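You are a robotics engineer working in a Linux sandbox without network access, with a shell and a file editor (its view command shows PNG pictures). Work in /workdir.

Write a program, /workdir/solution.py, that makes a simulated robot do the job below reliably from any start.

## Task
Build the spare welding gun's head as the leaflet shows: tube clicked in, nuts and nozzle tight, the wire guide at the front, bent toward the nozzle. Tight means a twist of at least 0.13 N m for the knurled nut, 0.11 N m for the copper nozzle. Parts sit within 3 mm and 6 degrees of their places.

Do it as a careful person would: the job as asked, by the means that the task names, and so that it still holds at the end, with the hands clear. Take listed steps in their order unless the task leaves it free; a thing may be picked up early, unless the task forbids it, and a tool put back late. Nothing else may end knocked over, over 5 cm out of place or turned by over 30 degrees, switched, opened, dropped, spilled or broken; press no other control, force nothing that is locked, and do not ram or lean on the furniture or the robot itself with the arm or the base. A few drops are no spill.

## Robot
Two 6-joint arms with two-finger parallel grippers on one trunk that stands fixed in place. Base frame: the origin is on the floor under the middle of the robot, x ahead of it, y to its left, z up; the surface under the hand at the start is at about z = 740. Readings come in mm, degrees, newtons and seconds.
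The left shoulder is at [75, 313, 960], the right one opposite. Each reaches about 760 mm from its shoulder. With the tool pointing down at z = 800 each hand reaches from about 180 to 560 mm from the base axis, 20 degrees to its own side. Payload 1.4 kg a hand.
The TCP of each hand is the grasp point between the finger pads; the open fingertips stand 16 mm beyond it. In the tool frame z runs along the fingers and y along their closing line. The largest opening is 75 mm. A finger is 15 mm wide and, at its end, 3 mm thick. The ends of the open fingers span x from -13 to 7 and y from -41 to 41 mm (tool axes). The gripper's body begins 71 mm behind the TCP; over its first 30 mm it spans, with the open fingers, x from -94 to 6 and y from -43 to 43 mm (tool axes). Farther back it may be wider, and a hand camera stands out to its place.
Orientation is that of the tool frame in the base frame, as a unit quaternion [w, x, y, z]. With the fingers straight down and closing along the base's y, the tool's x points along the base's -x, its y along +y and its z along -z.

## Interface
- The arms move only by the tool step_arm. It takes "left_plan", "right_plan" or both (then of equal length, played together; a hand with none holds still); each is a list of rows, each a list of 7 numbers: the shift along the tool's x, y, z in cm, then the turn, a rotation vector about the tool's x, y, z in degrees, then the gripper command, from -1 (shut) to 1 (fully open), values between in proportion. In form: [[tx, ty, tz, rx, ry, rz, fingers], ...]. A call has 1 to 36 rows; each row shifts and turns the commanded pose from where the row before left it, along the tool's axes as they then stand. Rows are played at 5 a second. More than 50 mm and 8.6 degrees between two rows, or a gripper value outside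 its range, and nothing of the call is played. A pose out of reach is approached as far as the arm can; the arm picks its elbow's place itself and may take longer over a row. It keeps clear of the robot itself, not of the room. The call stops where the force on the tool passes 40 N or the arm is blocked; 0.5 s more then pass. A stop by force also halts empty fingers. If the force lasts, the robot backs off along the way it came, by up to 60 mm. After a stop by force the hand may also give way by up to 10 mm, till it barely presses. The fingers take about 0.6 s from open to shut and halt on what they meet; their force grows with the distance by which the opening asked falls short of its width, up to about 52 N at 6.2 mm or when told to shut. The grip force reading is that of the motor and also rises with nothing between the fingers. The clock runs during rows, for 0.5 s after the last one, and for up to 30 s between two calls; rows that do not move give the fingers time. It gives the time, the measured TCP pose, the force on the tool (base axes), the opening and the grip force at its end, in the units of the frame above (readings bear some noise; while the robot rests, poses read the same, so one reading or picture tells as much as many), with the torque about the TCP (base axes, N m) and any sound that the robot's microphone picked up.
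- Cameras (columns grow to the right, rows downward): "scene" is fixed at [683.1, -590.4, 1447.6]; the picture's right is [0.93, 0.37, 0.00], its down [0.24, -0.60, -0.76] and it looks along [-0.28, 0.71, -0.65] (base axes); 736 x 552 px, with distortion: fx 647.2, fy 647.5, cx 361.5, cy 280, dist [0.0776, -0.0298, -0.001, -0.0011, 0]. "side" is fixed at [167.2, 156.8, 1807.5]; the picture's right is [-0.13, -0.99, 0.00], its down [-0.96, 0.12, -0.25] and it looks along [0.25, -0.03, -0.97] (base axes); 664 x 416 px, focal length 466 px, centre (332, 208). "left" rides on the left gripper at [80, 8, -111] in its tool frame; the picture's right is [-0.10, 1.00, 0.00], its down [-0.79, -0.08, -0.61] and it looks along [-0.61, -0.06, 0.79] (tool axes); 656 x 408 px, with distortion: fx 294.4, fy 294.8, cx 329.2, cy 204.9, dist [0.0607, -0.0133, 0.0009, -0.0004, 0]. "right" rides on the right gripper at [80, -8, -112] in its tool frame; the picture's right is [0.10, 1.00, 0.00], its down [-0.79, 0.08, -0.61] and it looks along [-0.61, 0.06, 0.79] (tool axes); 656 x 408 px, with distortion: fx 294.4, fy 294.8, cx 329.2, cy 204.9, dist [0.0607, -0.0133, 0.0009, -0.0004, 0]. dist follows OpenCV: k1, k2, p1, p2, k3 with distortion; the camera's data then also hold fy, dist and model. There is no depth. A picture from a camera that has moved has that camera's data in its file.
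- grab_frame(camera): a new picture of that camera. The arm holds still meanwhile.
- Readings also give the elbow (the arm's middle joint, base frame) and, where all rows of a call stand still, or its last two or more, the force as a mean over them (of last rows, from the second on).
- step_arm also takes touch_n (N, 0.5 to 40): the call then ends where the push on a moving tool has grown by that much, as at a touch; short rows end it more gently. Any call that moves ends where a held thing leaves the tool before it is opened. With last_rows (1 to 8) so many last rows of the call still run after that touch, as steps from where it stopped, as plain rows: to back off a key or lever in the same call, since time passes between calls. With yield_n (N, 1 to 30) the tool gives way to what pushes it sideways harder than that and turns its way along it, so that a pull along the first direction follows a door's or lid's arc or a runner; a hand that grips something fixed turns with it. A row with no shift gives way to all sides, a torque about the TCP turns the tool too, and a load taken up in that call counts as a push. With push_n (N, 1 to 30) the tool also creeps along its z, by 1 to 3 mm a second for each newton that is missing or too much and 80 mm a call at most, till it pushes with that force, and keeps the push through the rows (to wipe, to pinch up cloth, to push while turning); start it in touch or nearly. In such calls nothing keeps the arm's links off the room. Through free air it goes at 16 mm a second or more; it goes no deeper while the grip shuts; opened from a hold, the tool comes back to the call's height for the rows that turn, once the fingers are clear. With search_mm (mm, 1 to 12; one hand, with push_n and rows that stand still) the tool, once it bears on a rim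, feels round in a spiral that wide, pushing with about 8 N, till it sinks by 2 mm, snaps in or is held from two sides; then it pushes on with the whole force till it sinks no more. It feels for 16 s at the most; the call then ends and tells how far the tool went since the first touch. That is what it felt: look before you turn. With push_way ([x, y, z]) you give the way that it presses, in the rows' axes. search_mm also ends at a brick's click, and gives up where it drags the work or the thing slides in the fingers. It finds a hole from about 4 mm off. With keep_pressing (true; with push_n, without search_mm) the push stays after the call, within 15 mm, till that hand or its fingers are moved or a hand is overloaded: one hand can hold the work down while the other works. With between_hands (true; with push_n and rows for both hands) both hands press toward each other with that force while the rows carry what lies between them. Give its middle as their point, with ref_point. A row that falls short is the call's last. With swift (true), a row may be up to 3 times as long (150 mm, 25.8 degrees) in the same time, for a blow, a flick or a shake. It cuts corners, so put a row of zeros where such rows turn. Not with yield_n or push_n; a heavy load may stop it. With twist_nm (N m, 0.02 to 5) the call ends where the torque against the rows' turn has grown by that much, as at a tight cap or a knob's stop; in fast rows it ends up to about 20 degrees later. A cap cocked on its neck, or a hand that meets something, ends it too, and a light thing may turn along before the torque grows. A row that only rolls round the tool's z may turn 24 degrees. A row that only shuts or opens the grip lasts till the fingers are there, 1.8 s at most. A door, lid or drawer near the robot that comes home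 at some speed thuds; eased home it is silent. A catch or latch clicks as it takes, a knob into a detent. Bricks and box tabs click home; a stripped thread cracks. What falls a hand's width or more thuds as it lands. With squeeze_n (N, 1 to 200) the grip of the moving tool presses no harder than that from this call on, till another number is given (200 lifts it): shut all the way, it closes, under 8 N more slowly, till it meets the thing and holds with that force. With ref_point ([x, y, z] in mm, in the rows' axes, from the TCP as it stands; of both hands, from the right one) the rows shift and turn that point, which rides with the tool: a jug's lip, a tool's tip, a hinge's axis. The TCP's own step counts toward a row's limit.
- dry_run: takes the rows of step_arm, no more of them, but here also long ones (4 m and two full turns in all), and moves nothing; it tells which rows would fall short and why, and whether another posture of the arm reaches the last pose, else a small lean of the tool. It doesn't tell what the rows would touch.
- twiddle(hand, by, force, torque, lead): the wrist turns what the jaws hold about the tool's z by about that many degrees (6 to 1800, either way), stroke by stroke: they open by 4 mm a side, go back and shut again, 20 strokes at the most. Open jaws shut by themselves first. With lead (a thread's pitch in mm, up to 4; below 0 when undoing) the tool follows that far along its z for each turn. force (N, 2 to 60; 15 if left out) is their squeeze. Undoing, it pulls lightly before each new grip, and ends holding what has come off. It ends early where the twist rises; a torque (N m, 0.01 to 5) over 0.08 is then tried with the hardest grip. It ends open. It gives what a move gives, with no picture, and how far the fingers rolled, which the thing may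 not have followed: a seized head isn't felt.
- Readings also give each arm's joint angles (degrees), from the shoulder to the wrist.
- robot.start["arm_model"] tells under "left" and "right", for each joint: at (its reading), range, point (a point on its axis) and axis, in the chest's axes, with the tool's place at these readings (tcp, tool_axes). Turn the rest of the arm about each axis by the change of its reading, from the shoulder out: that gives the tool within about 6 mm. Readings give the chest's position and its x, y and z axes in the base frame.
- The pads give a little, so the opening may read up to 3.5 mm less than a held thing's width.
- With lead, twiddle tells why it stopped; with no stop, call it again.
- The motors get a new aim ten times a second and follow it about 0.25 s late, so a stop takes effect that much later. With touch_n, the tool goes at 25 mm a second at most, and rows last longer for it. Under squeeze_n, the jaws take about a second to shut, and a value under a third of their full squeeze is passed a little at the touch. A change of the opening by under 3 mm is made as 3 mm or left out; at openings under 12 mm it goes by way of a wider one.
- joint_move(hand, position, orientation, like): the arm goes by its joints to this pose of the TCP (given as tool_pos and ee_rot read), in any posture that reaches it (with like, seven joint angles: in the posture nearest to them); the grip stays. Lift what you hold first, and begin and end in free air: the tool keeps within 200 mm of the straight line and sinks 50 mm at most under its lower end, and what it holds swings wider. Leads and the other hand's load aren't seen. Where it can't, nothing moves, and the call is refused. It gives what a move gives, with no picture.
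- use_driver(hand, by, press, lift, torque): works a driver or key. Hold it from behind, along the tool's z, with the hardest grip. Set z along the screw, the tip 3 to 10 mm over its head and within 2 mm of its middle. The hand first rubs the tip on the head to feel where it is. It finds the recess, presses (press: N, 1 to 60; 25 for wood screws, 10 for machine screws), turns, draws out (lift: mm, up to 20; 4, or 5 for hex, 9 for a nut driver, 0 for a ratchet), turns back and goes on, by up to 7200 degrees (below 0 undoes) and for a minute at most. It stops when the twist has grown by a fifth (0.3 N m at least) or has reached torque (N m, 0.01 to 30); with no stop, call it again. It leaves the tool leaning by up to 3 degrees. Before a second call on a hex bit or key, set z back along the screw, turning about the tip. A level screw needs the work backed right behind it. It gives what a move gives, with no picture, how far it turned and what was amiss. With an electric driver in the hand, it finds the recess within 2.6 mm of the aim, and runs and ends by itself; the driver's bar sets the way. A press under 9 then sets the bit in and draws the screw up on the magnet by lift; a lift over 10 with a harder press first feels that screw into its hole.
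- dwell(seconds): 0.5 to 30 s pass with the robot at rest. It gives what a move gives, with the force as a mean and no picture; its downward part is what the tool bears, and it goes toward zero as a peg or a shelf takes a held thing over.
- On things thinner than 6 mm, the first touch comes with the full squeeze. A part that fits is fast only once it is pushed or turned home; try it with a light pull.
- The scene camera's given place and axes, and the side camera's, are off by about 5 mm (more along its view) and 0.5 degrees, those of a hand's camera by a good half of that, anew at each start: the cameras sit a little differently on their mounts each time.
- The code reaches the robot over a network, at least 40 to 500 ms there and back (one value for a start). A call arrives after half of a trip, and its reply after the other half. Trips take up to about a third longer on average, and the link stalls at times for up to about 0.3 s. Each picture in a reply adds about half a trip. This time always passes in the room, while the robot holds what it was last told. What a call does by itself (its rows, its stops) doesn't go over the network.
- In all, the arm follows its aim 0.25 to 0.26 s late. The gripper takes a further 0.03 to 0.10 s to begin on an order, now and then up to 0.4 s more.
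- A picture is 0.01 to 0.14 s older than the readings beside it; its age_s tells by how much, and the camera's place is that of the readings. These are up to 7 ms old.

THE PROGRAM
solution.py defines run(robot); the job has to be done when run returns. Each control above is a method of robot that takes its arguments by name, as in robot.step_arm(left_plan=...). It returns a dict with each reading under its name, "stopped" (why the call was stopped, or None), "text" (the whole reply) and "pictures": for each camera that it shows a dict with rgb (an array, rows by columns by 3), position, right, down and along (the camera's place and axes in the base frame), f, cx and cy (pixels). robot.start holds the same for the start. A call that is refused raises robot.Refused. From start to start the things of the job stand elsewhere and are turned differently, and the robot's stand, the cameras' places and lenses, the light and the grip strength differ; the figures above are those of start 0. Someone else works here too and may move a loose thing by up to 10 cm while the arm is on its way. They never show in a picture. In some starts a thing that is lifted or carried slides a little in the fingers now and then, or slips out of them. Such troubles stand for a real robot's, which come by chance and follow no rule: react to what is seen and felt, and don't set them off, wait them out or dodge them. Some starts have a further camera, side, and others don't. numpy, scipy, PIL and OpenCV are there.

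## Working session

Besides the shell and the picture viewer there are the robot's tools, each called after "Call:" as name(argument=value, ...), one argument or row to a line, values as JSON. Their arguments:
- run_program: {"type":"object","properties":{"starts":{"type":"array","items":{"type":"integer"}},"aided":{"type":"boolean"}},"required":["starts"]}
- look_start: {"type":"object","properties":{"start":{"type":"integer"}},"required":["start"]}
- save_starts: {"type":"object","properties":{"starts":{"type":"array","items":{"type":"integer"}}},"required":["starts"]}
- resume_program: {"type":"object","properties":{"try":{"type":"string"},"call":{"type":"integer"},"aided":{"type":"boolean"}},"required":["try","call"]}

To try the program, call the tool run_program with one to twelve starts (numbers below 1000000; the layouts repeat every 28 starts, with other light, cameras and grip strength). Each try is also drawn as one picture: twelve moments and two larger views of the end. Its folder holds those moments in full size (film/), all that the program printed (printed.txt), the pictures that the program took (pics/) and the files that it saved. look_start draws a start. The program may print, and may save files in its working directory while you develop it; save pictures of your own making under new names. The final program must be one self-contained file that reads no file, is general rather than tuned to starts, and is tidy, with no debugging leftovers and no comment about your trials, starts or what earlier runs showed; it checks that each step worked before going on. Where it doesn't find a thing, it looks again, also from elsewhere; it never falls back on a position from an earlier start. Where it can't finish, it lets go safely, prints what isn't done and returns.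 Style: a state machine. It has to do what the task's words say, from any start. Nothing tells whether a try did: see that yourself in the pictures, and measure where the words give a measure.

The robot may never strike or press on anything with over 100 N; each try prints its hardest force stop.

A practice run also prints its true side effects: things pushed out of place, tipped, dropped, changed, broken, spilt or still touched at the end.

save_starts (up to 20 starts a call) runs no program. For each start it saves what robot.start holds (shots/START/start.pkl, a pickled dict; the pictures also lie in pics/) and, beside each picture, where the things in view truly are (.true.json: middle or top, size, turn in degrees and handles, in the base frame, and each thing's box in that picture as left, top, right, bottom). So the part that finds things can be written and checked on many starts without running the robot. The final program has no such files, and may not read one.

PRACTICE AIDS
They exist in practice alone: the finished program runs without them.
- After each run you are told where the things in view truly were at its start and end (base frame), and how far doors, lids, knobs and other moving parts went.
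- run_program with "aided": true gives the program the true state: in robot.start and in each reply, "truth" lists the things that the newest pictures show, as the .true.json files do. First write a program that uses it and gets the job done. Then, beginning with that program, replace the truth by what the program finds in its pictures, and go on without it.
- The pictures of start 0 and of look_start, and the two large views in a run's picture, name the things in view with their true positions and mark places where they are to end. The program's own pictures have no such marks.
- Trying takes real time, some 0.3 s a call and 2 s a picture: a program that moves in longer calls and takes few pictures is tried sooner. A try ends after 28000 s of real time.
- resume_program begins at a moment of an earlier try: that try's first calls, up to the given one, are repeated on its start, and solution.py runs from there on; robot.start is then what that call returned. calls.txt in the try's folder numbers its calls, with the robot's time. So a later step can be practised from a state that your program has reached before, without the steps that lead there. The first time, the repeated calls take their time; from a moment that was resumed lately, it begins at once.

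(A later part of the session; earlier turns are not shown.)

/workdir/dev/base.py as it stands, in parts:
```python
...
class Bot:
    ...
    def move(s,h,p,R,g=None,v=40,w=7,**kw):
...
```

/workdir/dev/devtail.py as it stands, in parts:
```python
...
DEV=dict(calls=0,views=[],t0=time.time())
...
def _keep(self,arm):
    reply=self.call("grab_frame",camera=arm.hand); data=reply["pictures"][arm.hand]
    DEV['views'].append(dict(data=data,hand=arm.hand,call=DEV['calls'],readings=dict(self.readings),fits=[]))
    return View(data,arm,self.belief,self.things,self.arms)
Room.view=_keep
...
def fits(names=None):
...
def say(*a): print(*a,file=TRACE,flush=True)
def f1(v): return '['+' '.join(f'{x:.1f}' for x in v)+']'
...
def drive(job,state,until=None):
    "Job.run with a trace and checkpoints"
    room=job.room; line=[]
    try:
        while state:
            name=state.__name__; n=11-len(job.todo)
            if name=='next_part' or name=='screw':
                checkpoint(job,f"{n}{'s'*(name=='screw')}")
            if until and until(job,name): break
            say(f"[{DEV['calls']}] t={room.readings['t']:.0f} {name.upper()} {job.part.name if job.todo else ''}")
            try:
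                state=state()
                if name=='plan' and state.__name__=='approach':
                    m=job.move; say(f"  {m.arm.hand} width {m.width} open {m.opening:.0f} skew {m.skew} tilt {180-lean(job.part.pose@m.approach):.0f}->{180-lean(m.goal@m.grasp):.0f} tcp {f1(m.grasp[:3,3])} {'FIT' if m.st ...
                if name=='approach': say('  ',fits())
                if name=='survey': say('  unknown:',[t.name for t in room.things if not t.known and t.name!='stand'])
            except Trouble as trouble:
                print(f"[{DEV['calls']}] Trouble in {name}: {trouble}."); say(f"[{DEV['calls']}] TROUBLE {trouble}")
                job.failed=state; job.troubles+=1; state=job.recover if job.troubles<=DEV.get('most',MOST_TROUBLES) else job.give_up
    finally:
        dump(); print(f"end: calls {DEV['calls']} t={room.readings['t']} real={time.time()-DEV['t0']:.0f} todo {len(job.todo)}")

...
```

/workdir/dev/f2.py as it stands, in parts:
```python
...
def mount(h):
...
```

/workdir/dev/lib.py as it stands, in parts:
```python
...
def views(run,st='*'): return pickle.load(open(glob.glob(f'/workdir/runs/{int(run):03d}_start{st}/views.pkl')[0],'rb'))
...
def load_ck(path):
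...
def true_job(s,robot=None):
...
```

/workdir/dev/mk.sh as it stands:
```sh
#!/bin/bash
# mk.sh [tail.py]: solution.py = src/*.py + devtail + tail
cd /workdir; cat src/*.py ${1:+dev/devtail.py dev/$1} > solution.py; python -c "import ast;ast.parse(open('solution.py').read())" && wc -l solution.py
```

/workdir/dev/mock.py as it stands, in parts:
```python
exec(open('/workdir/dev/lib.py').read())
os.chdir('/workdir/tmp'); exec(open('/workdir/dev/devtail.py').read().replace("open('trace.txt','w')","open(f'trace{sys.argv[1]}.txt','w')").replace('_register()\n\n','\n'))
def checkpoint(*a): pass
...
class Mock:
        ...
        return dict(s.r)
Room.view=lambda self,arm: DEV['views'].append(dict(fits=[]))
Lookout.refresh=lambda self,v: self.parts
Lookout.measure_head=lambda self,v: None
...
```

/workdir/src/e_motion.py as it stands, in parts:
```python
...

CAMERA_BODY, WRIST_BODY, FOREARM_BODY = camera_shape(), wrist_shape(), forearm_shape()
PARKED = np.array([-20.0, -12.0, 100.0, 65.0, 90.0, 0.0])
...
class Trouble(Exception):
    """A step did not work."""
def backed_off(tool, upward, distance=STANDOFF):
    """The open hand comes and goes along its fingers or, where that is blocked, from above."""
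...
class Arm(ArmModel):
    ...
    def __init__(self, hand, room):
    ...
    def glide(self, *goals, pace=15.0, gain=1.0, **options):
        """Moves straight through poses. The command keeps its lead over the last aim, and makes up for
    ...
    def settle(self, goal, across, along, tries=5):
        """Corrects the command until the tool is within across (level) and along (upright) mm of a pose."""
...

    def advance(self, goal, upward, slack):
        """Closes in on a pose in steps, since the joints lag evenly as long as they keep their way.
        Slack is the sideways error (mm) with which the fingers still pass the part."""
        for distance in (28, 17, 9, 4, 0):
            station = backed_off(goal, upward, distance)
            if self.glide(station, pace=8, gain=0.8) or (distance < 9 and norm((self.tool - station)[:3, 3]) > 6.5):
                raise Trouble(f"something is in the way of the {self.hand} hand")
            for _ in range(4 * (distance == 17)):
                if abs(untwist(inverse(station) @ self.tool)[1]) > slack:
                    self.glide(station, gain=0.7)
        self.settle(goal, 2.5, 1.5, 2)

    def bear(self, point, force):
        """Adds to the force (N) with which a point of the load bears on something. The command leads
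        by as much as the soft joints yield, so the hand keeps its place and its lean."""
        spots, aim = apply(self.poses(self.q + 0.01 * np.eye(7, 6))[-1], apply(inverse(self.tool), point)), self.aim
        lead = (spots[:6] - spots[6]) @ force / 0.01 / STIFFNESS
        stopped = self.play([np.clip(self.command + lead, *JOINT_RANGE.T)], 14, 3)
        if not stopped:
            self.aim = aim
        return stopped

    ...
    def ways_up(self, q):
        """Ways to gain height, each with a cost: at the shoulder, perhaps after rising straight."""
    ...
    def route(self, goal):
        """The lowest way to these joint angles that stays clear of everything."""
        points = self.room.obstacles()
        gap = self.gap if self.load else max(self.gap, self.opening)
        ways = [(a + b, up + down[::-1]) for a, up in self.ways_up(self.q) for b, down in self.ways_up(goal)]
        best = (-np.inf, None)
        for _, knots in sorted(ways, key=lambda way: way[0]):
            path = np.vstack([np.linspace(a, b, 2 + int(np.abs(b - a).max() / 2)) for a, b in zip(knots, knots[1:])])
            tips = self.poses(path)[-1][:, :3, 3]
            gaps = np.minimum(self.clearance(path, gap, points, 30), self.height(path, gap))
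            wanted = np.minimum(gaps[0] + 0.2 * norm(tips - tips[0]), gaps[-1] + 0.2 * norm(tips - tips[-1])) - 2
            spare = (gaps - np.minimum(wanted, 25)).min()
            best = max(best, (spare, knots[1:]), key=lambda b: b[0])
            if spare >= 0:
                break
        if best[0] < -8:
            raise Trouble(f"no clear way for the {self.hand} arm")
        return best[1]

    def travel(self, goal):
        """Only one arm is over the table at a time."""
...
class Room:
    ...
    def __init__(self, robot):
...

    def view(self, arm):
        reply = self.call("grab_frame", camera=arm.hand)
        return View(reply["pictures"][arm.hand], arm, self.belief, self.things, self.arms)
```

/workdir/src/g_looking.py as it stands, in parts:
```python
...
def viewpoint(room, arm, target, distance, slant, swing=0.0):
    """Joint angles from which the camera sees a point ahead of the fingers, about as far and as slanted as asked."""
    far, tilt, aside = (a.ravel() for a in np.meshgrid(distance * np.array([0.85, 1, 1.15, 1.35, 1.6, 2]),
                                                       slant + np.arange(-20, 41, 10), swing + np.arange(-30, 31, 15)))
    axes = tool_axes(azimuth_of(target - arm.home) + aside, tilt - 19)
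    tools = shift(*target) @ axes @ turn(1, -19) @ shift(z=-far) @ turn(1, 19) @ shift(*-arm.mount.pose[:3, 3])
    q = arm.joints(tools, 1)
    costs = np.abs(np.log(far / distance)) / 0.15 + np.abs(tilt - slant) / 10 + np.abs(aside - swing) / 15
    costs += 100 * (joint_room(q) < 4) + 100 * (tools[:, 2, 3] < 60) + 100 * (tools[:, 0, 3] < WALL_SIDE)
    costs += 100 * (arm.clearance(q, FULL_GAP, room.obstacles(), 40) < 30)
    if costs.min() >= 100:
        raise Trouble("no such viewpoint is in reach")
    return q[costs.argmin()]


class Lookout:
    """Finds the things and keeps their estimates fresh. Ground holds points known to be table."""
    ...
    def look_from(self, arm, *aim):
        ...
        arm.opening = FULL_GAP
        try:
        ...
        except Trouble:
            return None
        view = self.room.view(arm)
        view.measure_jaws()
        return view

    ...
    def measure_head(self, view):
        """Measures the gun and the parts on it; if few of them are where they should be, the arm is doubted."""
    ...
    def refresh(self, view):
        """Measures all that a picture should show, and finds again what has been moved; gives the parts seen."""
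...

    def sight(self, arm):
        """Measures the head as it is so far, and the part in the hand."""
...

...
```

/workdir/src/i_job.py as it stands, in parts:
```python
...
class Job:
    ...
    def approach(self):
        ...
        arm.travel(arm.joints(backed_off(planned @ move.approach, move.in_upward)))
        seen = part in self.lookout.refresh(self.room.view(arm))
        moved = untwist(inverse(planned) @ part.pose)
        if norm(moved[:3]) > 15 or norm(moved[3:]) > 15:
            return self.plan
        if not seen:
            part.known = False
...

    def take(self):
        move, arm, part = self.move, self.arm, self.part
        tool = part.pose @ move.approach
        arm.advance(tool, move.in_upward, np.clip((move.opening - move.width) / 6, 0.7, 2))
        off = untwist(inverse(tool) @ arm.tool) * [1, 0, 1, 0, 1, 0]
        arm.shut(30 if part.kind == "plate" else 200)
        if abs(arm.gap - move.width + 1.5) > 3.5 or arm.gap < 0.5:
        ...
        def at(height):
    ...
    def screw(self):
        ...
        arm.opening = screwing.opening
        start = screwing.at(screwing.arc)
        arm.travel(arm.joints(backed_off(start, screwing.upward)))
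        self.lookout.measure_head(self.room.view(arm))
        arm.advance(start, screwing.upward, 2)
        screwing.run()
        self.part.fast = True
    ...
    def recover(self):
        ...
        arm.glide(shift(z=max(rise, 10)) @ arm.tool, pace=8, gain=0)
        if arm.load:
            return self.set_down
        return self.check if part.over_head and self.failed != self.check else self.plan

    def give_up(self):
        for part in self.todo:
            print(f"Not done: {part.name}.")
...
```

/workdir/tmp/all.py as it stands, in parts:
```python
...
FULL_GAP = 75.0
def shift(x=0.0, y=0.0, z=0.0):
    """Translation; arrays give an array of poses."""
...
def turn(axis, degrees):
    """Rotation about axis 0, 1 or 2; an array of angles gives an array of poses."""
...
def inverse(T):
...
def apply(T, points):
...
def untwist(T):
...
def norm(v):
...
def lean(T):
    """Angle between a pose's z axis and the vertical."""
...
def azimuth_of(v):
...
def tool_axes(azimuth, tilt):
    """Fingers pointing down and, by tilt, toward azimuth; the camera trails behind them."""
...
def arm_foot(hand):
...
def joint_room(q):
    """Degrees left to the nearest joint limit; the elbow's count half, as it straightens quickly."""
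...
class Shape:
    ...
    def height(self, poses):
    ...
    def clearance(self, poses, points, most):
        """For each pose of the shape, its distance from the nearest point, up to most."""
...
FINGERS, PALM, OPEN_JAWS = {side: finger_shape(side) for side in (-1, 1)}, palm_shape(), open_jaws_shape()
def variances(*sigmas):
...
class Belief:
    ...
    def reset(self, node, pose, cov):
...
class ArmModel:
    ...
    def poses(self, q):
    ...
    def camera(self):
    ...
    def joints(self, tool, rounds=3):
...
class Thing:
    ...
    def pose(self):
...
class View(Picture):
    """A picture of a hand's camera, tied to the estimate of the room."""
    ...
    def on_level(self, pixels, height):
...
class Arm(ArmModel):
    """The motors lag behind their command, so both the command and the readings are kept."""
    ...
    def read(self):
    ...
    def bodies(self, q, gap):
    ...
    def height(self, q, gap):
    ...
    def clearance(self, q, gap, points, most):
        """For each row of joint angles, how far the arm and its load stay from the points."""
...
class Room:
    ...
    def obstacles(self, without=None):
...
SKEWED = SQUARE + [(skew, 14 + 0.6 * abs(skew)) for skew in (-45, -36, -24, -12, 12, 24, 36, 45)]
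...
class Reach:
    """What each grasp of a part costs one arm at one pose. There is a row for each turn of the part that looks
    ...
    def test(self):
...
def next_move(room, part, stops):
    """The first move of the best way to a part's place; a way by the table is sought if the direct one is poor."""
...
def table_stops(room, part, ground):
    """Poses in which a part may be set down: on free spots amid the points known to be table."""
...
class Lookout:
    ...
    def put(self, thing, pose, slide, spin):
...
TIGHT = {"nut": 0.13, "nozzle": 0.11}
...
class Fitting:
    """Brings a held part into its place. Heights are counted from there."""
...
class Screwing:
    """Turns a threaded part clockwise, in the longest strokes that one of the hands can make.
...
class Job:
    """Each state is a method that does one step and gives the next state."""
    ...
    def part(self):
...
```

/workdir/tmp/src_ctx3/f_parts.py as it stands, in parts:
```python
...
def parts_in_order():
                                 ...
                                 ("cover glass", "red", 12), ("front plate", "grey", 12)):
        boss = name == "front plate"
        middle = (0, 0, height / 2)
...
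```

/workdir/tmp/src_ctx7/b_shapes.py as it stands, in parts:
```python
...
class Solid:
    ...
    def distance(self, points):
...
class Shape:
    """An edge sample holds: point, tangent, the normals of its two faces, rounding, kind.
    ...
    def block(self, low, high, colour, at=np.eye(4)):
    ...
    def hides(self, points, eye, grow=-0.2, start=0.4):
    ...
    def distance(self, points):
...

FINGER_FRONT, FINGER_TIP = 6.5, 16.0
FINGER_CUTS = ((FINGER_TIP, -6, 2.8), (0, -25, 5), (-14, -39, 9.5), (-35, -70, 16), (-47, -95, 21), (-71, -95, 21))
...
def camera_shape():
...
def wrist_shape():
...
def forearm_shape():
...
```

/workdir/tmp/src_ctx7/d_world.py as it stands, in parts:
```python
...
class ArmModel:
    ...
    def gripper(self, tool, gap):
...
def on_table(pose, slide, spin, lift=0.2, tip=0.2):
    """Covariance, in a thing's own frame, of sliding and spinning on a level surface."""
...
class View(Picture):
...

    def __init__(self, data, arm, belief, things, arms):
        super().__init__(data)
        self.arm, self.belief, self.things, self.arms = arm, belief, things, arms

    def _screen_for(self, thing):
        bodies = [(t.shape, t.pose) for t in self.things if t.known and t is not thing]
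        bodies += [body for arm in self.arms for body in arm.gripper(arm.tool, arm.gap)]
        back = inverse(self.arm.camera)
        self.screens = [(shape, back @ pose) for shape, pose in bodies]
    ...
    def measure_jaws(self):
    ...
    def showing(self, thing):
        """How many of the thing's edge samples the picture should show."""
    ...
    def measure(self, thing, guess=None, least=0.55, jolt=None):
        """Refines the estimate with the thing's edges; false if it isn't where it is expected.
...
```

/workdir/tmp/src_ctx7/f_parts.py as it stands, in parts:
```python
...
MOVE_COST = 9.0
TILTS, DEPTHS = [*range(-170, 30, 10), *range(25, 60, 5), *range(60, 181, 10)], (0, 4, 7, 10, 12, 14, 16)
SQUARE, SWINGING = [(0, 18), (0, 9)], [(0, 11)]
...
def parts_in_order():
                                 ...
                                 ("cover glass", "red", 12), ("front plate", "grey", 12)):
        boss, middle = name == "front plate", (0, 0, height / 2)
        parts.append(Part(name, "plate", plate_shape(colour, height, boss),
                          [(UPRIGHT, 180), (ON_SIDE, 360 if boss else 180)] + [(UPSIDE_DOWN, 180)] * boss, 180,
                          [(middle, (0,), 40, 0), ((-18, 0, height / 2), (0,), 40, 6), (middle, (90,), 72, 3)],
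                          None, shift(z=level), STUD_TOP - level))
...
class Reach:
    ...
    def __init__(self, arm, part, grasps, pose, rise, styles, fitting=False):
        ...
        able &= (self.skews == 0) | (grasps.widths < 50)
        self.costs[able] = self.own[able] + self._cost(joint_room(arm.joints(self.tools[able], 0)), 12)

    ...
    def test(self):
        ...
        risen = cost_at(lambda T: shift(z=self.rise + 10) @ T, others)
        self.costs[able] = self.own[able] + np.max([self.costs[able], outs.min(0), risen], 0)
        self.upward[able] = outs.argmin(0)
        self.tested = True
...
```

View /workdir/tmp/a.png

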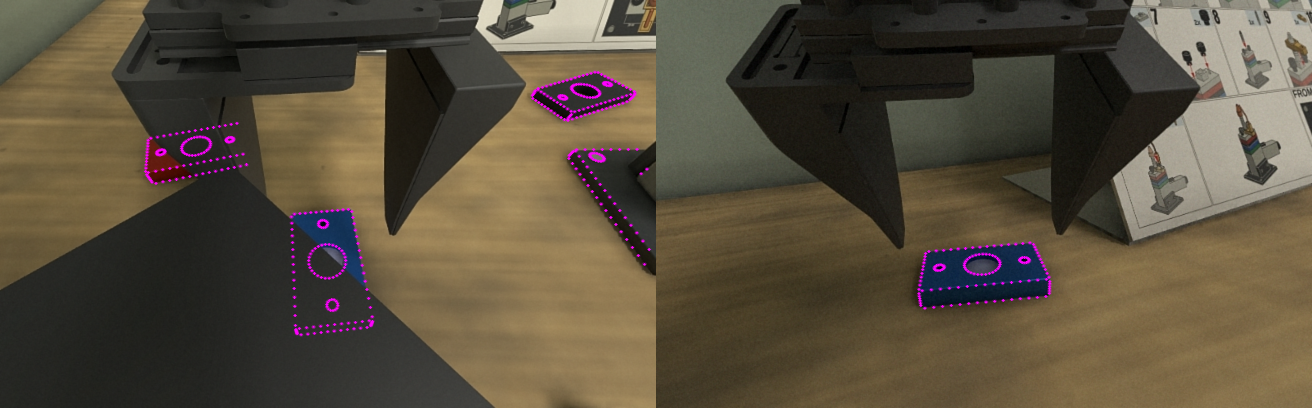

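```bash
cd /workdir; cat > dev/g6.py <<'E'
from lib import *
for st in (1,22):
    job=load_ck(f'/workdir/runs/042_start{st}/ck_1.pkl'); part=job.part; room=job.room
    for arm in room.arms:
        print(arm.hand,[untwist(f.pose)[3:].round(1).tolist() for f in arm.flaws[:6]], untwist(inverse(arm_foot(arm.hand))@arm.foot.pose))
        r=Reach(arm,part,part.grasps,part.pose,0,SKEWED); q=arm.joints(r.tools.reshape(-1,4,4),1).reshape(*r.costs.shape,6)
        c0=r.costs.copy(); print(' finite before test',np.isfinite(c0).sum()); r.test(); print(' after',np.isfinite(r.costs).sum())
        idx=np.dstack(np.unravel_index(np.argsort((r.costs if np.isfinite(r.costs).any() else c0).ravel()),c0.shape))[0][:400:25]
        pts=room.obstacles(part)
        for i,k in idx:
            if not np.isfinite(c0[i,k]): break
            T=r.tools[i,k]; qq=arm.joints(T[None],2); gap=r.openings[i,k]
            print(f"  w{part.grasps.widths[k]} skew{r.skews[i,k]} tilt{180-lean(T):.0f} az{azimuth_of(T[:3,2]):.0f} c0 {c0[i,k]:.1f} c {r.costs[i,k]:.1f} room {joint_room(qq)[0]:.1f} clear",[round(float(s.clearance(p,pts,12)[0]),1) for s,p in arm.bodies(qq,gap)],'h %.1f'%arm.height(qq,gap)[0],qq[0].round())
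E
cd dev; python g6.py
```

```text
left [[-0.0, 0.0, -0.3], [-0.1, 0.8, 0.0], [0.0, 0.3, -0.1], [-0.0, -5.0, 0.0], [-1.0, -0.0, -0.1], [0.2, -0.0, -6.4]] [-0.64  1.43  1.23  0.21 -0.96 -0.07]
 finite before test 12
 after 0
  w40 skew24.0 tilt55 az46 c0 13.3 c inf room 7.2 clear [-1.3, -0.4, 12.0, -1.7, -5.6, 12.0] h 1.8 [ 24.  81.  38.  12.  72. -18.]
right [[0.0, 0.0, -0.2], [0.1, 0.7, -0.1], [-0.0, -0.5, -0.0], [0.0, -3.1, -0.1], [0.0, 0.0, 0.0], [-0.1, -0.1, 0.4]] [ 0.65 -1.63 -0.29 -0.21 -0.48 -0.07]
 finite before test 12
 after 0
  w72 skew0.0 tilt55 az112 c0 6.0 c inf room 19.4 clear [1.6, 12.0, 4.7, -9.6, 12.0, 12.0] h 1.5 [23. 70. 63. -4. 91.  1.]
left [[-0.0, 0.0, 0.2], [-0.1, 0.9, 0.1], [-0.1, 0.8, 0.1], [-0.0, 0.2, 0.0], [-0.9, 0.0, -0.0], [0.2, 0.1, -1.1]] [ 0.55 -0.78  0.78 -0.06 -0.88  0.04]
 finite before test 110
 after 89
  w72 skew0.0 tilt40 az78 c0 4.1 c 7.9 room 23.2 clear [12.0, 12.0, 12.0, 12.0, 12.0, 12.0] h 2.0 [ -6.  61.  70.   9.  78. -15.]
  w40 skew36.0 tilt45 az132 c0 10.8 c 13.4 room 20.1 clear [12.0, 12.0, 12.0, 12.0, 12.0, 12.0] h 2.0 [  3.  64.  64.  15. 119.  34.]
  w40 skew45.0 tilt35 az123 c0 12.1 c 14.7 room 15.7 clear [12.0, 12.0, 12.0, 12.0, 12.0, 12.0] h 2.0 [  2.  67.  55.  27. 109.  29.]
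  w40 skew45.0 tilt35 az123 c0 12.3 c 53.5 room 14.5 clear [12.0, 12.0, 12.0, 12.0, 12.0, 12.0] h 2.0 [  0.  68.  53.  28. 108.  27.]
right [[0.0, 0.0, 0.3], [0.0, 0.6, -0.0], [-0.0, -0.0, -0.0], [-0.0, -0.0, -0.1], [-0.9, -0.0, -0.0], [-0.1, 0.0, -4.6]] [-0.46  0.85  0.03 -0.38 -0.65  0.08]
 finite before test 0
 after 0
```

```bash
cd /workdir; grep -A3 "PLAN focus" tmp/trace1.txt tmp/trace0.txt | cut -c1-200 | head -20; cat > dev/g6.py <<'E'
from lib import *
job=load_ck(f'/workdir/runs/042_start1/ck_1.pkl'); part=job.part; room=job.room; pts=room.obstacles(part)
for arm in room.arms:
    print(arm.hand,arm.home)
    for base,w in ((0,40),(180,40),(90,72)):
      for skew in ((-45,-36,-24,-12,0,12,24,36,45) if w==40 else (0,)):
        C=[(x,tilt,d) for x in ((-25,-18,0,18,25) if w==40 else (-12,0,12)) for tilt in range(0,70,3) for d in (8,12,16)]
        T=np.array([part.pose@turn(2,base)@shift(x,0,6)@turn(2,skew)@tool_axes(0,t)@shift(x=2,z=-d) for x,t,d in C])
        T=shift(z=np.maximum(2.2-FINGERS[1].height(T),0))@T
        q=arm.joints(T,3); jr=joint_room(q); gap=np.full(len(T),min(w+14+.6*abs(skew),75)); ok=jr>-2
        if not ok.any(): continue
        cl=np.minimum(arm.clearance(q[ok],gap[ok],pts,12),2*arm.height(q[ok],gap[ok])-1.5); m=np.minimum(cl,jr[ok]); i=m.argmax()
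        print(f" base{base} w{w} skew{skew}: {np.array(C)[ok][i]} clear {cl[i]:.1f} room {jr[ok][i]:.1f}",q[ok][i].round())
E
cd dev; python g6.py
```

```text
tmp/trace0.txt:[20] t=42 PLAN focus lens
tmp/trace0.txt-  left width 40 open 58 skew 0.0 tilt 25->25 tcp [8.6 -0.0 19.7] FIT at [-193.0 40.0 -0.1] lean 0
tmp/trace0.txt-[20] t=42 APPROACH focus lens
tmp/trace0.txt-   v1 
--
tmp/trace0.txt:[284] t=40 PLAN focus lens
tmp/trace0.txt-  left width 40 open 61 skew 12.0 tilt 55->55 tcp [32.3 -0.0 16.7] FIT at [56.0 118.0 -0.1] lean 0
tmp/trace0.txt-[284] t=40 APPROACH focus lens
tmp/trace0.txt-   v16 
--
tmp/trace0.txt:[549] t=64 PLAN focus lens
tmp/trace0.txt-  left width 40 open 58 skew 0.0 tilt 20->20 tcp [-2.9 0.0 19.8] FIT at [-284.0 -85.0 -0.1] lean 0
tmp/trace0.txt-[549] t=64 APPROACH focus lens
tmp/trace0.txt-   v31 
--
tmp/trace0.txt:[798] t=42 PLAN focus lens
tmp/trace0.txt-  left width 40 open 58 skew 0.0 tilt 30->30 tcp [8.7 -0.0 19.3] FIT at [-299.0 -22.0 -0.1] lean 0
tmp/trace0.txt-[798] t=42 APPROACH focus lens
tmp/trace0.txt-   v45 
--
left [-284.37 -507.98  221.44]
 base0 w40 skew0: [-25  66  16] clear -62.5 room -0.1 [ 18.  91.  24.  14.  44. -32.]
 base0 w40 skew12: [-25  57  16] clear -9.6 room 4.4 [ 21.  84.  33.  16.  60. -27.]
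 base0 w40 skew24: [-25  54  16] clear -1.6 room 8.2 [ 24.  80.  40.  12.  72. -19.]
 base0 w40 skew36: [-25  48  16] clear -11.3 room -0.3 [ 27.  86.  23.  27.  84. -10.]
 base0 w40 skew45: [-25  48  16] clear -11.3 room -0.0 [28. 86. 24. 27. 92. -3.]
right [ 318.67 -502.08  219.86]
 base0 w40 skew45: [25 60 16] clear -29.6 room -0.4 [ 30.  89.  23.  26. 134.  35.]
 base180 w40 skew-45: [25 57 12] clear -9.8 room -1.7 [ 17.  89.  21.  28.  50. -32.]
 base90 w72 skew0: [-12  42   8] clear 2.9 room 4.9 [23. 80. 34. 28. 91.  1.]grep: tmp/trace1.txt: No such file or directory
```

```bash
cd /workdir; sed -n '/===== 2$/,/===== 3/p' tmp/trace0.txt | head -16 | cut -c1-200; cat > dev/g6.py <<'E'
from lib import *
V=views(42,4); v=V[16]
job=load_ck(f'/workdir/runs/042_start4/ck_1.pkl'); room=job.room
room.readings.update(v['readings']); [a.read() for a in room.arms]; arm=room.arms[0]
view=View(v['data'],arm,room.belief,room.things,room.arms)
px=np.array([[656-240,408-172],[656-0,408-290],[656-494,408-408]],float)
for z in (856,866,876): print(z,apply(inverse(room.base.pose),view.on_level(px,z-740)))
print(apply(inverse(room.base.pose),arm.camera[:3,3]))
E
cd dev; python g6.py; grep -v hover ../runs/042_start7/trace.txt | grep -v "stroke 0.1 -> .* False" | grep -E "^\[|==|TROUBLE|inspect|screwing|stroke|DOUBT|!!" | cut -c1-170 | head -150
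```

```text
===== 2
[513] t=0 NEXT_PART collimator lens
[513] t=0 PLAN collimator lens
  left width 40 open 68 skew 24.0 tilt 30->30 tcp [8.7 -0.0 19.3] FIT at [-174.0 99.0 -0.1] lean 0
[513] t=0 APPROACH collimator lens
   v29 
[515] t=7 TAKE collimator lens
[522] t=16 FIT collimator lens
[522] TROUBLE no clear way for the left arm
[522] t=16 RECOVER collimator lens
[525] t=19 SET_DOWN collimator lens
[530] t=30 PLAN collimator lens
  left width 40 open 58 skew 0.0 tilt 20->20 tcp [7.4 -0.0 20.4] FIT at [-220.0 -15.0 -0.1] lean 0
[530] t=30 APPROACH collimator lens
   v30 
[531] t=31 TAKE collimator lens
856 [[156.32 432.97 856.39]
 [108.03 437.06 856.43]
 [157.6  365.89 856.37]]
866 [[152.9  423.04 866.39]
 [113.54 426.38 866.42]
 [153.93 368.37 866.37]]
876 [[149.47 413.12 876.39]
 [119.04 415.69 876.41]
 [150.27 370.85 876.38]]
[137.79 379.3  910.45]
[0] t=0 SURVEY collimator lens
== checkpoint 0 call 26 t=49.9 real=55
[26] t=50 NEXT_PART collimator lens
[26] t=50 PLAN collimator lens
[26] t=50 APPROACH collimator lens
[28] t=54 TAKE collimator lens
[38] TROUBLE the collimator lens slipped out of the fingers
[38] t=68 RECOVER collimator lens
[41] t=73 PLAN collimator lens
[41] t=73 FIND collimator lens
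[43] t=76 PLAN collimator lens
[43] t=76 APPROACH collimator lens
[45] t=82 TAKE collimator lens
[53] t=93 FIT collimator lens
[69] t=129 CHECK collimator lens
  inspect [-0.6 -0.5 0.1 0.0 -0.1 0.1] v18 q0.88 c0.89 [498.0, 18.0, 828.0] yaw 90.0 tilt 0 z [822.0, 834.0]
== checkpoint 1 call 70 t=128.6 real=131
[70] t=129 NEXT_PART focus lens
[70] t=129 PLAN focus lens
[70] t=129 APPROACH focus lens
[72] t=134 TAKE focus lens
[79] t=144 FIT focus lens
[99] t=186 CHECK focus lens
  inspect [-0.2 -0.4 -0.1 -0.0 -0.0 0.2] v25 q0.88 c0.84 [498.0, 17.0, 840.0] yaw -90.0 tilt 0 z [834.0, 846.0]
== checkpoint 2 call 100 t=186.3 real=203
[100] t=186 NEXT_PART seal frame
[100] t=186 PLAN seal frame
[100] t=186 APPROACH seal frame
[102] t=192 TAKE seal frame
[109] t=202 FIT seal frame
[143] t=264 CHECK seal frame
  inspect [-0.3 0.3 0.1 -0.2 -0.0 0.2] v38 q0.83 c0.95 [498.0, 17.0, 850.0] yaw 90.0 tilt 0 z [846.0, 855.0]
== checkpoint 3 call 144 t=263.5 real=292
[144] t=264 NEXT_PART cover glass
[144] t=264 PLAN cover glass
[144] t=264 APPROACH cover glass
[146] t=269 TAKE cover glass
[153] t=280 FIT cover glass
[167] t=307 CHECK cover glass
  inspect [-0.1 0.1 -0.3 -0.2 0.0 -0.1] v44 q0.87 c0.75 [498.0, 17.0, 861.0] yaw -90.0 tilt 0 z [855.0, 867.0]
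== checkpoint 4 call 168 t=307.4 real=339
[168] t=307 NEXT_PART front plate
[168] t=307 PLAN front plate
[168] t=307 APPROACH front plate
[170] t=314 TAKE front plate
[178] t=325 FIT front plate
[189] t=348 CHECK front plate
  inspect [-0.1 0.2 -0.3 0.1 -0.3 -0.1] v49 q0.83 c0.78 [498.0, 18.0, 879.0] yaw -90.0 tilt 0 z [867.0, 891.0]
== checkpoint 5 call 190 t=348.3 real=388
[190] t=348 NEXT_PART knurled nut
[190] t=348 PLAN knurled nut
[190] t=348 APPROACH knurled nut
[192] t=364 TAKE knurled nut
[200] t=375 FIT knurled nut
[214] t=403 CHECK knurled nut
  inspect [0.5 0.0 2.9 0.1 0.9 -0.0] v56 q0.80 c0.97 [498.0, 44.0, 894.0] yaw 168.0 tilt 0 z [884.0, 905.0]
== checkpoint 5s call 215 t=402.6 real=456
[215] t=403 SCREW knurled nut
  screwing left arc 120.0 tilt 40 tip 12.0
  [279] stroke 0.1 -> 107 True calls 3 gap 18.0 M -0.05 F [3.7 -2.1 2.7] off [0.9 0.7 -0.2]
  [282] stroke 0.2 -> 21 True calls 3 gap 18.5 M -0.08 F [-2.5 2.2 -1.9] off [-0.8 1.7 0.7]
  [286] stroke 0.15 -> 6 True calls 4 gap 18.0 M -0.07 F [-1.8 2.8 -1.7] off [-1.1 1.4 0.4]
[287] t=661 CHECK knurled nut
  inspect [-0.4 -0.2 -0.4 -0.2 -0.3 -0.0] v58 q0.82 c0.93 [498.0, 44.0, 889.0] yaw 158.0 tilt 0 z [879.0, 900.0]
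== checkpoint 6 call 288 t=660.7 real=806
[288] t=661 NEXT_PART knurled nut
[288] t=661 PLAN knurled nut
[288] t=661 APPROACH knurled nut
[291] t=684 TAKE knurled nut
[299] t=696 FIT knurled nut
[333] t=761 CHECK knurled nut
  inspect [-0.7 0.1 3.7 -0.3 -0.1 -0.0] v73 q0.74 c0.98 [498.0, -8.0, 894.0] yaw 99.0 tilt 0 z [884.0, 905.0]
== checkpoint 6s call 334 t=761.0 real=964
[334] t=761 SCREW knurled nut
  screwing right arc 105.0 tilt 40 tip 12.0
  [406] stroke 0.1 -> 70 True calls 3 gap 18.0 M -0.06 F [2.0 1.9 2.3] off [0.5 0.5 -1.3]
  [410] stroke 0.2 -> 25 True calls 4 gap 18.0 M -0.07 F [-2.0 0.6 -1.4] off [-2.0 -0.1 0.1]
  [414] stroke 0.15 -> 1 True calls 4 gap 18.0 M -0.13 F [-5.2 -1.1 -2.9] off [-1.7 -0.8 0.4]
[415] t=1043 CHECK knurled nut
  inspect [0.0 -0.2 -0.5 0.2 -0.1 -0.0] v75 q0.82 c0.99 [498.0, -8.0, 889.0] yaw 74.0 tilt 0 z [879.0, 900.0]
== checkpoint 7 call 416 t=1042.9 real=1521
[416] t=1043 NEXT_PART scale tube
[416] t=1043 PLAN scale tube
[416] t=1043 APPROACH scale tube
[418] t=1050 TAKE scale tube
[426] t=1061 FIT scale tube
   [438] !! heard: snap
[440] t=1088 CHECK scale tube
  inspect [-0.1 0.1 0.3 -0.1 -0.2 0.0] v80 q0.77 c0.97 [498.0, 18.0, 908.0] yaw -135.0 tilt 0 z [873.0, 944.0]
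== checkpoint 8 call 441 t=1088.1 real=1593
[441] t=1088 NEXT_PART guide arm
[441] t=1088 PLAN guide arm
[441] t=1088 APPROACH guide arm
[443] TROUBLE the guide arm is not where it was
[443] t=1106 RECOVER guide arm
[446] t=1112 PLAN guide arm
[446] t=1112 FIND guide arm
[448] t=1116 PLAN guide arm
[448] t=1116 APPROACH guide arm
[450] t=1134 TAKE guide arm
[458] t=1145 SET_DOWN guide arm
[464] t=1161 PLAN guide arm
[464] t=1161 APPROACH guide arm
[467] t=1176 TAKE guide arm
[475] t=1188 FIT guide arm
[521] t=1268 CHECK guide arm
  inspect [0.2 -0.2 -0.1 0.3 -0.1 -0.0] v102 q0.86 c0.81 [483.0, 17.0, 885.0] yaw -90.0 tilt 0 z [879.0, 891.0]
== checkpoint 9 call 522 t=1267.8 real=1886
[522] t=1268 NEXT_PART copper nozzle
[522] t=1268 PLAN copper nozzle
[522] t=1268 APPROACH copper nozzle
[525] t=1280 TAKE copper nozzle
[532] t=1290 FIT copper nozzle
[553] t=1334 CHECK copper nozzle
  inspect [0.1 -0.8 4.1 0.8 0.2 0.0] v110 q0.87 c0.61 [498.0, 18.0, 958.0] yaw -176.0 tilt 0 z [940.0, 976.0]
== checkpoint 9s call 554 t=1333.8 real=2001
[554] t=1334 SCREW copper nozzle
  screwing left arc 105.0 tilt 45 tip -1.5
  [605] stroke 0.1 -> 73 True calls 3 gap 20.6 M -0.05 F [1.2 -1.1 2.3] off [0.9 -0.6 0.7]
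  [608] stroke 0.2 -> 33 True calls 3 gap 19.6 M -0.03 F [-0.4 0.8 -1.3] off [0.5 3.6 0.9]
  [611] stroke 0.13 -> 1 True calls 3 gap 20.2 M -0.07 F [-2.1 4.1 -3.8] off [-1.3 2.4 1.3]
[612] t=1526 CHECK copper nozzle
  inspect [0.0 -0.5 0.4 0.1 -0.1 0.0] v112 q0.77 c0.89 [498.0, 18.0, 954.0] yaw 179.0 tilt 0 z [936.0, 972.0]
== checkpoint 10 call 613 t=1525.7 real=2394
[613] t=1526 NEXT_PART wire guide
[613] t=1526 PLAN wire guide
[613] t=1526 APPROACH wire guide
[616] t=1536 TAKE wire guide
[624] t=1547 FIT wire guide
[643] t=1580 CHECK wire guide
  inspect [-0.1 -0.1 -1.1 0.4 -0.4 -0.2] v118 q0.84 c0.78 [470.0, 17.0, 925.0] yaw -90.0 tilt 0 z [873.0, 976.0]
== checkpoint 11 call 645 t=1584.9 real=2498
[645] t=1585 NEXT_PART 
[645] t=1585 FINISH 
```

```bash
cd /workdir; python - <<'E'
def sub(f,a,b):
    s=open(f).read(); assert s.count(a)==1,(f,a,s.count(a)); open(f,'w').write(s.replace(a,b))
sub('src/b_shapes.py','''FINGER_FRONT, FINGER_TIP =''','''def platform_shape():
    """The shelf on which the arms stand, in the robot's base frame."""
    s = Shape()
    s.block((-100, -432, 826), (165, 432, 868), "dark")
    return s


FINGER_FRONT, FINGER_TIP =''')
D='src/d_world.py'
sub(D,'''    def __init__(self, data, arm, belief, things, arms):
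        super().__init__(data)
        self.arm, self.belief, self.things, self.arms = arm, belief, things, arms

    def _screen_for(self, thing):
        bodies = [(t.shape, t.pose) for t in self.things if t.known and t is not thing]
        bodies += [body for arm in self.arms for body in arm.gripper(arm.tool, arm.gap)]
''','''    def __init__(self, data, arm, room):
        super().__init__(data)
        self.arm, self.room, self.belief = arm, room, room.belief

    def _screen_for(self, thing):
        bodies = self.room.screens(thing) + [body for arm in self.room.arms for body in arm.gripper(arm.tool, arm.gap)]
''')
M='src/e_motion.py'
sub(M,'''        return View(reply["pictures"][arm.hand], arm, self.belief, self.things, self.arms)''','''        return View(reply["pictures"][arm.hand], arm, self)''')
sub(M,'''    def view(self, arm):''','''    def screens(self, without):
        return [(t.shape, t.pose) for t in self.things if t.known and t is not without] + [(PLATFORM, self.base.pose)]

    def hidden(self, point, eyes, without=None):
        """From which eyes something hides a point, or all but the last 30 mm of the way to it."""
        ends = [(shape, apply(inverse(pose), eyes), apply(inverse(pose), point)) for shape, pose in self.screens(without)]
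        return np.any([shape.hides(eyes, point, 8, 0) for shape, eyes, point in ends if shape.distance(point[None]) > 30], 0)

    def view(self, arm):''')
sub(M,'''        """From which eyes something hides a point, or all but the last 30 mm of the way to it."""''','''        """From which eyes a point is hidden by something that isn't close to it."""''')
sub(M,'CAMERA_BODY, WRIST_BODY, FOREARM_BODY = camera_shape(), wrist_shape(), forearm_shape()','CAMERA_BODY, WRIST_BODY, FOREARM_BODY, PLATFORM = camera_shape(), wrist_shape(), forearm_shape(), platform_shape()')
s=open(M).read(); a=s.index('    def advance(self'); b=s.index('    def bear(self')
s=s[:a]+'''    def advance(self, goal, upward, slack, look):
        """Closes in on a pose in steps, since the joints lag evenly as long as they keep their way. Before the fingers
        pass the part, look() gives the pose anew, and the sideways error is brought under slack (mm)."""
        def step_to(distance, gain=0.8):
            station = backed_off(goal, upward, distance) @ shift(y=aside)
            if self.glide(station, pace=8, gain=gain):
                raise Trouble(f"the {self.hand} hand was stopped")
            return untwist(inverse(station) @ self.tool)

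        for aside in (0, 1.2, -1.2):
            step_to(30, 0 if aside else 0.8)
            step_to(19)
            for _ in range(4):
                goal = look()
                if abs(untwist(inverse(goal) @ self.tool)[1] - aside) < slack:
                    break
                step_to(19, 0.7)
            step_to(9)
            if all(norm(step_to(distance)[:3]) < 6.5 for distance in (4, 0)):
                self.settle(goal, 2.5, 1.5, 2)
                return
        raise Trouble(f"something is in the way of the {self.hand} hand")

'''+s[b:]
open(M,'w').write(s)
F='src/f_parts.py'
sub(F,'''[(middle, (0,), 40, 0), ((-18, 0, height / 2), (0,), 40, 6), (middle, (90,), 72, 3)],''','''[((x, y, height / 2), (azimuth,), width, cost) for x, y, azimuth, width, cost in
                           ((0, 0, 0, 40, 0), (-22, 0, 0, 40, 6), (0, 0, 90, 72, 9), (0, -11, 90, 72, 12))],''')
sub(F,'''        boss, middle = name == "front plate", (0, 0, height / 2)''','''        boss = name == "front plate"''')
sub(F,'*range(25, 60, 5)','*range(24, 60, 4)')
sub(F,'arm.joints(self.tools[able], 0)','arm.joints(self.tools[able], 1)')
sub(F,'''        self.costs[able] = self.own[able] + np.max([self.costs[able], outs.min(0), risen], 0)
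''','''        eyes = apply(backed_off(self.tools[able], False), arm.mount.pose[:3, 3])
        blind = arm.room.hidden(apply(self.pose, self.part.shape.corners).mean(0), eyes, self.part)
        self.costs[able] = self.own[able] + 10 * blind + np.max([self.costs[able], outs.min(0), risen], 0)
''')
G='src/g_looking.py'
sub(G,'''    if costs.min() >= 100:''','''    costs += 10 * room.hidden(np.array(target), apply(tools, arm.mount.pose[:3, 3]))
    if costs.min() >= 100:''')
sub(G,'''    def sight(self, arm):''','''    def glance(self, arm, part):
        """Measures a part that lies just ahead of the open fingers; gives its pose."""
        view = self.room.view(arm)
        if arm.opening == FULL_GAP:
            view.measure_jaws()
        self.measure_head(view)
        view.measure(part, jolt=on_table(part.pose, 2, 3))
        return part.pose

    def sight(self, arm):''')
J='src/i_job.py'
sub(J,'''        seen = part in self.lookout.refresh(self.room.view(arm))
''','''        view = self.room.view(arm)
        missing = part not in self.lookout.refresh(view) and (not part.known or view.showing(part) >= 25)
''')
sub(J,'''        if not seen:''','''        if missing:''')
sub(J,'''        tool = part.pose @ move.approach
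        arm.advance(tool, move.in_upward, np.clip((move.opening - move.width) / 6, 0.7, 2))
        off = untwist(inverse(tool) @ arm.tool) * [1, 0, 1, 0, 1, 0]
''','''        arm.advance(part.pose @ move.approach, move.in_upward, np.clip((move.opening - move.width) / 6, 0.6, 2),
                    lambda: self.lookout.glance(arm, part) @ move.approach)
        off = untwist(inverse(part.pose @ move.approach) @ arm.tool) * [1, 0, 1, 0, 1, 0]
''')
sub(J,'''        self.lookout.measure_head(self.room.view(arm))
        arm.advance(start, screwing.upward, 2)
''','''
        def look():
            self.lookout.measure_head(self.room.view(arm))
            return screwing.at(screwing.arc)

        arm.advance(look(), screwing.upward, 2, look)
''')
sub(J,'''        start = screwing.at(screwing.arc)
        arm.travel(arm.joints(backed_off(start, screwing.upward)))
''','''        arm.travel(arm.joints(backed_off(screwing.at(screwing.arc), screwing.upward)))
''')
sub(J,'''        if arm.load:
            return self.set_down
        return self.check if''','''        if arm.load:
            return self.set_down
        if self.failed == self.take:
            part.grasps.costs[part.grasps.widths == self.move.width] += 4
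            part.known &= part.over_head
        return self.check if''')
sub('dev/devtail.py','return View(data,arm,self.belief,self.things,self.arms)','return View(data,arm,self)')
sub('dev/mock.py','''Room.view=lambda self,arm: DEV['views'].append(dict(fits=[]))''','''Room.view=lambda self,arm: DEV['views'].append(dict(fits=[]))
Lookout.glance=lambda self,arm,part: part.pose''')
E
grep -n "def carrying_grasps" -A9 src/f_parts.py | head -3; OMP_NUM_THREADS=1 python dev/mock.py 2 ; head -12 tmp/trace2.txt | cut -c1-200
```

```text
21:def carrying_grasps(holds):
22-    """A hold is a point of the part, the azimuths to come from, the width there and a cost."""
23-    grasps = Grasps([(shift(*point), tool_axes(azimuth, tilt) @ shift(x=2, z=-depth), width, cost + 0.25 * depth)
2 ['[9] Trouble in fit: no clear way for the left arm.', 'end: calls 265 t=534.2000000000013 real=75 todo 0']
===== 2
[0] t=0 NEXT_PART collimator lens
[0] t=0 PLAN collimator lens
  left width 40 open 68 skew 24.0 tilt 28->28 tcp [8.3 -0.0 19.4] FIT at [-174.0 99.0 -0.1] lean 0
[0] t=0 APPROACH collimator lens
   v0 
[2] t=7 TAKE collimator lens
[9] t=16 FIT collimator lens
[9] TROUBLE no clear way for the left arm
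[9] t=16 RECOVER collimator lens
[12] t=19 SET_DOWN collimator lens
[17] t=31 PLAN collimator lens
```

```bash
cd /workdir; python - <<'E'
M='src/e_motion.py'
s=open(M).read(); a=s.index('        def step_to(distance'); b=s.index('    def bear(self')
s=s[:a]+'''        def station(distance):
            return backed_off(goal, upward, distance) @ shift(y=aside)

        def step_to(distance, gain=0.8):
            if self.glide(station(distance), pace=8, gain=gain):
                raise Trouble(f"the {self.hand} hand was stopped")
            return norm((self.tool - station(distance))[:3, 3]) < 6.5

        for aside in (0, 1.2, -1.2):
            step_to(30, 0 if aside else 0.8)
            step_to(19)
            for _ in range(4):
                goal = look()
                if abs(untwist(inverse(station(19)) @ self.tool)[1]) < slack:
                    break
                step_to(19, 0.7)
            step_to(9)
            if step_to(4) and step_to(0):
                self.settle(goal, 2.5, 1.5, 2)
                return
        raise Trouble(f"something is in the way of the {self.hand} hand")

'''+s[b:]
open(M,'w').write(s)
E
cat > dev/g7.py <<'E'
import sys; sys.argv=['x','2']
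src=open('/workdir/dev/mock.py').read().split('for st in map')[0]; exec(src)
m=Mock(2); job=m.job=true_job(2,m)
def until(job,name): m.state=name; return name=='fit'
drive(job,job.next_part,until)
arm=job.arm; f=Fitting(job.lookout,job.move); goal=arm.joints(f.at(job.part.rise+20)); print(arm.q,goal)
pts=job.room.obstacles(); gap=arm.gap
ways=[(a+b,up+down[::-1]) for a,up in arm.ways_up(arm.q) for b,down in arm.ways_up(goal)]
res=[]
for c,knots in ways:
    path=np.vstack([np.linspace(a,b,2+int(np.abs(b-a).max()/2)) for a,b in zip(knots,knots[1:])]); tips=arm.poses(path)[-1][:,:3,3]
    G=np.array([s.clearance(p,pts,30) for s,p in arm.bodies(path,gap)]); gaps=np.minimum(G.min(0),arm.height(path,gap))
    wanted=np.minimum(gaps[0]+.2*norm(tips-tips[0]),gaps[-1]+.2*norm(tips-tips[-1]))-2; sp=gaps-np.minimum(wanted,25); i=sp.argmin()
    res.append((sp.min(),c,i,len(path),G[:,i].round(),gaps[0],gaps[-1],tips[i].round()))
for r in sorted(res,key=lambda r:-r[0])[:5]: print(r)
E
python dev/g7.py
```

```text
end: calls 9 t=15.500000000000002 real=2 todo 11
[ 10.84  64.79  50.69  53.19 115.77  65.24] [ 22.84  45.75  52.74  69.84  64.36 -64.5 ]
(np.float64(-8.439349441218944), 32, np.int64(5), 82, array([30., 30., 30., 16., 30., 30., 30.]), np.float64(17.170273766446854), np.float64(20.150000000000084), array([-167.,   94.,   86.]))
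(np.float64(-8.439349441218944), 39, np.int64(5), 85, array([30., 30., 30., 16., 30., 30., 30.]), np.float64(17.170273766446854), np.float64(20.150000000000084), array([-167.,   94.,   86.]))
(np.float64(-8.439349441218944), 48, np.int64(5), 90, array([30., 30., 30., 16., 30., 30., 30.]), np.float64(17.170273766446854), np.float64(20.150000000000084), array([-167.,   94.,   86.]))
(np.float64(-8.439349441218944), 59, np.int64(5), 95, array([30., 30., 30., 16., 30., 30., 30.]), np.float64(17.170273766446854), np.float64(20.150000000000084), array([-167.,   94.,   86.]))
(np.float64(-8.439349441218944), 46, np.int64(5), 89, array([30., 30., 30., 16., 30., 30., 30.]), np.float64(17.170273766446854), np.float64(20.150000000000084), array([-167.,   94.,   86.]))
```

```bash
cd /workdir; python - <<'E'
def sub(f,a,b):
    s=open(f).read(); assert s.count(a)==1,(f,a,s.count(a)); open(f,'w').write(s.replace(a,b))
M='src/e_motion.py'
sub(M,'''            spare = (gaps - np.minimum(wanted, 25)).min()
''','''            spare = np.mean([(gaps - np.minimum(wanted, enough)).min() for enough in (8, 25)])
''')
sub(M,'''            if spare >= 0:
                break
        if best[0] < -8:''','''            if (gaps >= np.minimum(wanted, 25)).all():
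                return knots[1:]
        if best[0] < -9:''')
E
cat > dev/rob.py <<'E'
# planner robustness with random arm flaws: first five parts + others from their start places
exec(open('/workdir/dev/lib.py').read())
rng=np.random.default_rng(int(sys.argv[1]))
_cw=cheapest_way; last={}
def cheapest_way(p,pl):
    r=_cw(p,pl); last['c']=r[0]; last['n']=len(r[1]); return r
for st in map(int,sys.argv[2:]):
    job=true_job(st); room=job.room; out=[]
    for arm in room.arms:
        arm.flaws[1].pose=turn(1,.8); arm.foot.pose=arm.foot.pose@turn(1,-.8); arm.flaws[3].pose=turn(1,rng.uniform(-5.5,3)); arm.flaws[5].pose=turn(2,rng.uniform(-6,6)); arm.flaws[4].pose=turn(0,rng.normal()*1.2)
    job.lookout.put(job.lookout.leaflet,shift(40,max(225,job.lookout.leaflet.pose[1,3])),0,0) if st in(1,) else None
    for part in job.lookout.parts:
        t=time.time()
        try:
            m=next_move(room,part,table_stops(room,part,job.lookout.ground)); s=f"{last['c']:.0f}/{last['n']}w{m.width:.0f}"
        except Trouble: s='FAIL'
        if part.kind in TIGHT:
            part.node.pose=part.goal
            try: sc=Screwing(room,part); s+=f"a{sc.arc:.0f}"
            except Trouble: s+='NOSCREW'
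        part.node.pose=part.goal; part.fitted=True; out.append(s)
    print(st,[round(untwist(a.flaws[3].pose)[4]) for a in room.arms],' '.join(out),flush=True)
E
export OMP_NUM_THREADS=1; (timeout 560 python dev/rob.py 1 $(seq 0 2 27) > tmp/r0.out 2>&1 &); timeout 560 python dev/rob.py 2 $(seq 1 2 27) > tmp/r1.out 2>&1; sleep 5; cat tmp/r0.out tmp/r1.out | sort -n
```

```text
0 [-1, 3] 23/1w40 22/1w40 22/1w40 23/1w40 23/1w40 18/1w20a120 19/1w20a120 21/1w15 42/2w18 37/1w22a120 23/1w13
1 [-3, -5] 24/1w40 54/1w40 32/1w40 33/1w40 38/1w72 20/1w20a120 21/1w20a90 23/1w15 29/1w18 27/1w22a90 23/1w13
2 [2, -5] 28/1w40 22/1w40 23/1w40 23/1w40 22/1w40 18/1w20a135 19/1w20a120 21/1w15 38/1w18 21/1w22a120 23/1w13
3 [-4, 0] 29/1w40 23/1w40 23/1w40 24/1w40 23/1w40 19/1w20a120 19/1w20a105 17/1w15 23/1w18 22/1w22a105 20/1w13
4 [-3, -2] 18/1w40 25/1w40 19/1w40 18/1w40 20/1w40 18/1w20a135 17/1w20a135 16/1w15 21/1w18 21/1w22a120 25/1w13
5 [-2, 0] 36/1w40 34/1w40 30/1w40 43/1w40 36/1w40 18/1w20a120 17/1w20a135 15/1w15 27/1w18 41/1w22a120 18/1w13
6 [-4, -3] 31/1w40 24/1w40 26/1w40 24/1w40 26/1w40 19/1w20a120 19/1w20a105 17/1w15 22/1w18 22/1w22a105 20/1w13
7 [-2, -1] 29/1w40 23/1w40 25/1w40 24/1w40 23/1w40 19/1w20a120 19/1w20a105 17/1w15 46/2w28 37/1w22a105 20/1w13
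8 [3, -3] 21/1w40 22/1w40 28/1w40 22/1w40 24/1w40 18/1w20a135 19/1w20a120 21/1w15 37/1w18 21/1w22a120 23/1w13
9 [-3, 0] 38/1w40 22/1w40 25/1w40 22/1w40 26/1w40 19/1w20a120 18/1w20a135 15/1w15 26/1w59 21/1w22a120 18/1w13
10 [-5, 0] 23/1w40 25/1w40 25/1w40 31/1w40 25/1w40 19/1w20a120 19/1w20a105 17/1w15 52/2w18 39/1w22a105 20/1w13
11 [-4, 2] 56/2w40 35/1w40 34/1w40 24/1w40 31/1w40 20/1w20a105 20/1w20a90 28/1w15 23/1w18 22/1w22a105 31/1w13
12 [-1, 0] 26/1w40 24/1w40 38/1w40 25/1w40 24/1w40 19/1w20a120 19/1w20a105 17/1w15 23/1w18 37/1w22a105 20/1w13
13 [-1, -2] 26/1w40 23/1w40 39/1w72 24/1w40 25/1w40 19/1w20a120 19/1w20a105 17/1w15 23/1w18 22/1w22a105 20/1w13
14 [-3, -1] 21/1w40 31/1w40 42/1w72 30/1w40 36/1w40 18/1w20a120 18/1w20a135 15/1w15 20/1w18 20/1w22a105 18/1w13
15 [2, -3] 25/1w40 20/1w40 20/1w40 21/1w40 35/1w40 17/1w20a135 18/1w20a120 20/1w15 37/2w18 20/1w22a105 33/2w13
16 [1, -4] 23/1w40 24/1w40 25/1w40 24/1w40 23/1w40 19/1w20a120 20/1w20a105 17/1w15 39/2w18 22/1w22a105 20/1w13
17 [-5, -2] 24/1w40 45/1w40 23/1w40 23/1w40 23/1w40 19/1w20a120 19/1w20a105 17/1w15 44/2w28 39/1w22a105 20/1w13
```

```bash
cd /workdir; cat > dev/noscrew.py <<'E'
DEV['most']=3
def screw(self):
    part=self.part; part.fast=part.fitted=True; self.room.belief.reset(part.node,part.pose,variances(.4,.4,.4,.3,.3,1)); self.todo.pop(0); return self.next_part
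Job.screw=screw
def run(robot):
    job=Job(robot); drive(job,job.survey)
E
python - <<'E'
f='/workdir/dev/devtail.py'; s=open(f).read()
s+='''
_adv=Arm.advance
def _loga(self,goal,upward,slack,look):
    def lk():
        g=look(); say(f"  [{DEV['calls']}] glance tool-in-goal {f1(untwist(inverse(g)@self.tool))} goal moved {f1((g-goal)[:3,3])}",fits()[-60:]); return g
    return _adv(self,goal,upward,slack,lk)
Arm.advance=_loga
'''
s=s.replace('''            except Trouble as trouble:
                print(f"[{DEV['calls']}] Trouble in {name}: {trouble}."); say(f"[{DEV['calls']}] TROUBLE {trouble}")''','''            except Trouble as trouble:
                print(f"[{DEV['calls']}] Trouble in {name}: {trouble}."); say(f"[{DEV['calls']}] TROUBLE {trouble}",fits() if DEV['views'] else '')''')
s+='''
import builtins
def print(*a,**k):
    if 'is in its place' not in str(a[0]) and 'Not done' not in str(a[0]): builtins.print(*a,**k)
'''
open(f,'w').write(s)
E
OMP_NUM_THREADS=1 python dev/mock.py 2; dev/mk.sh noscrew.py
```

```text
2 ['end: calls 249 t=511.90000000000134 real=35 todo 0']
2192 solution.py
```

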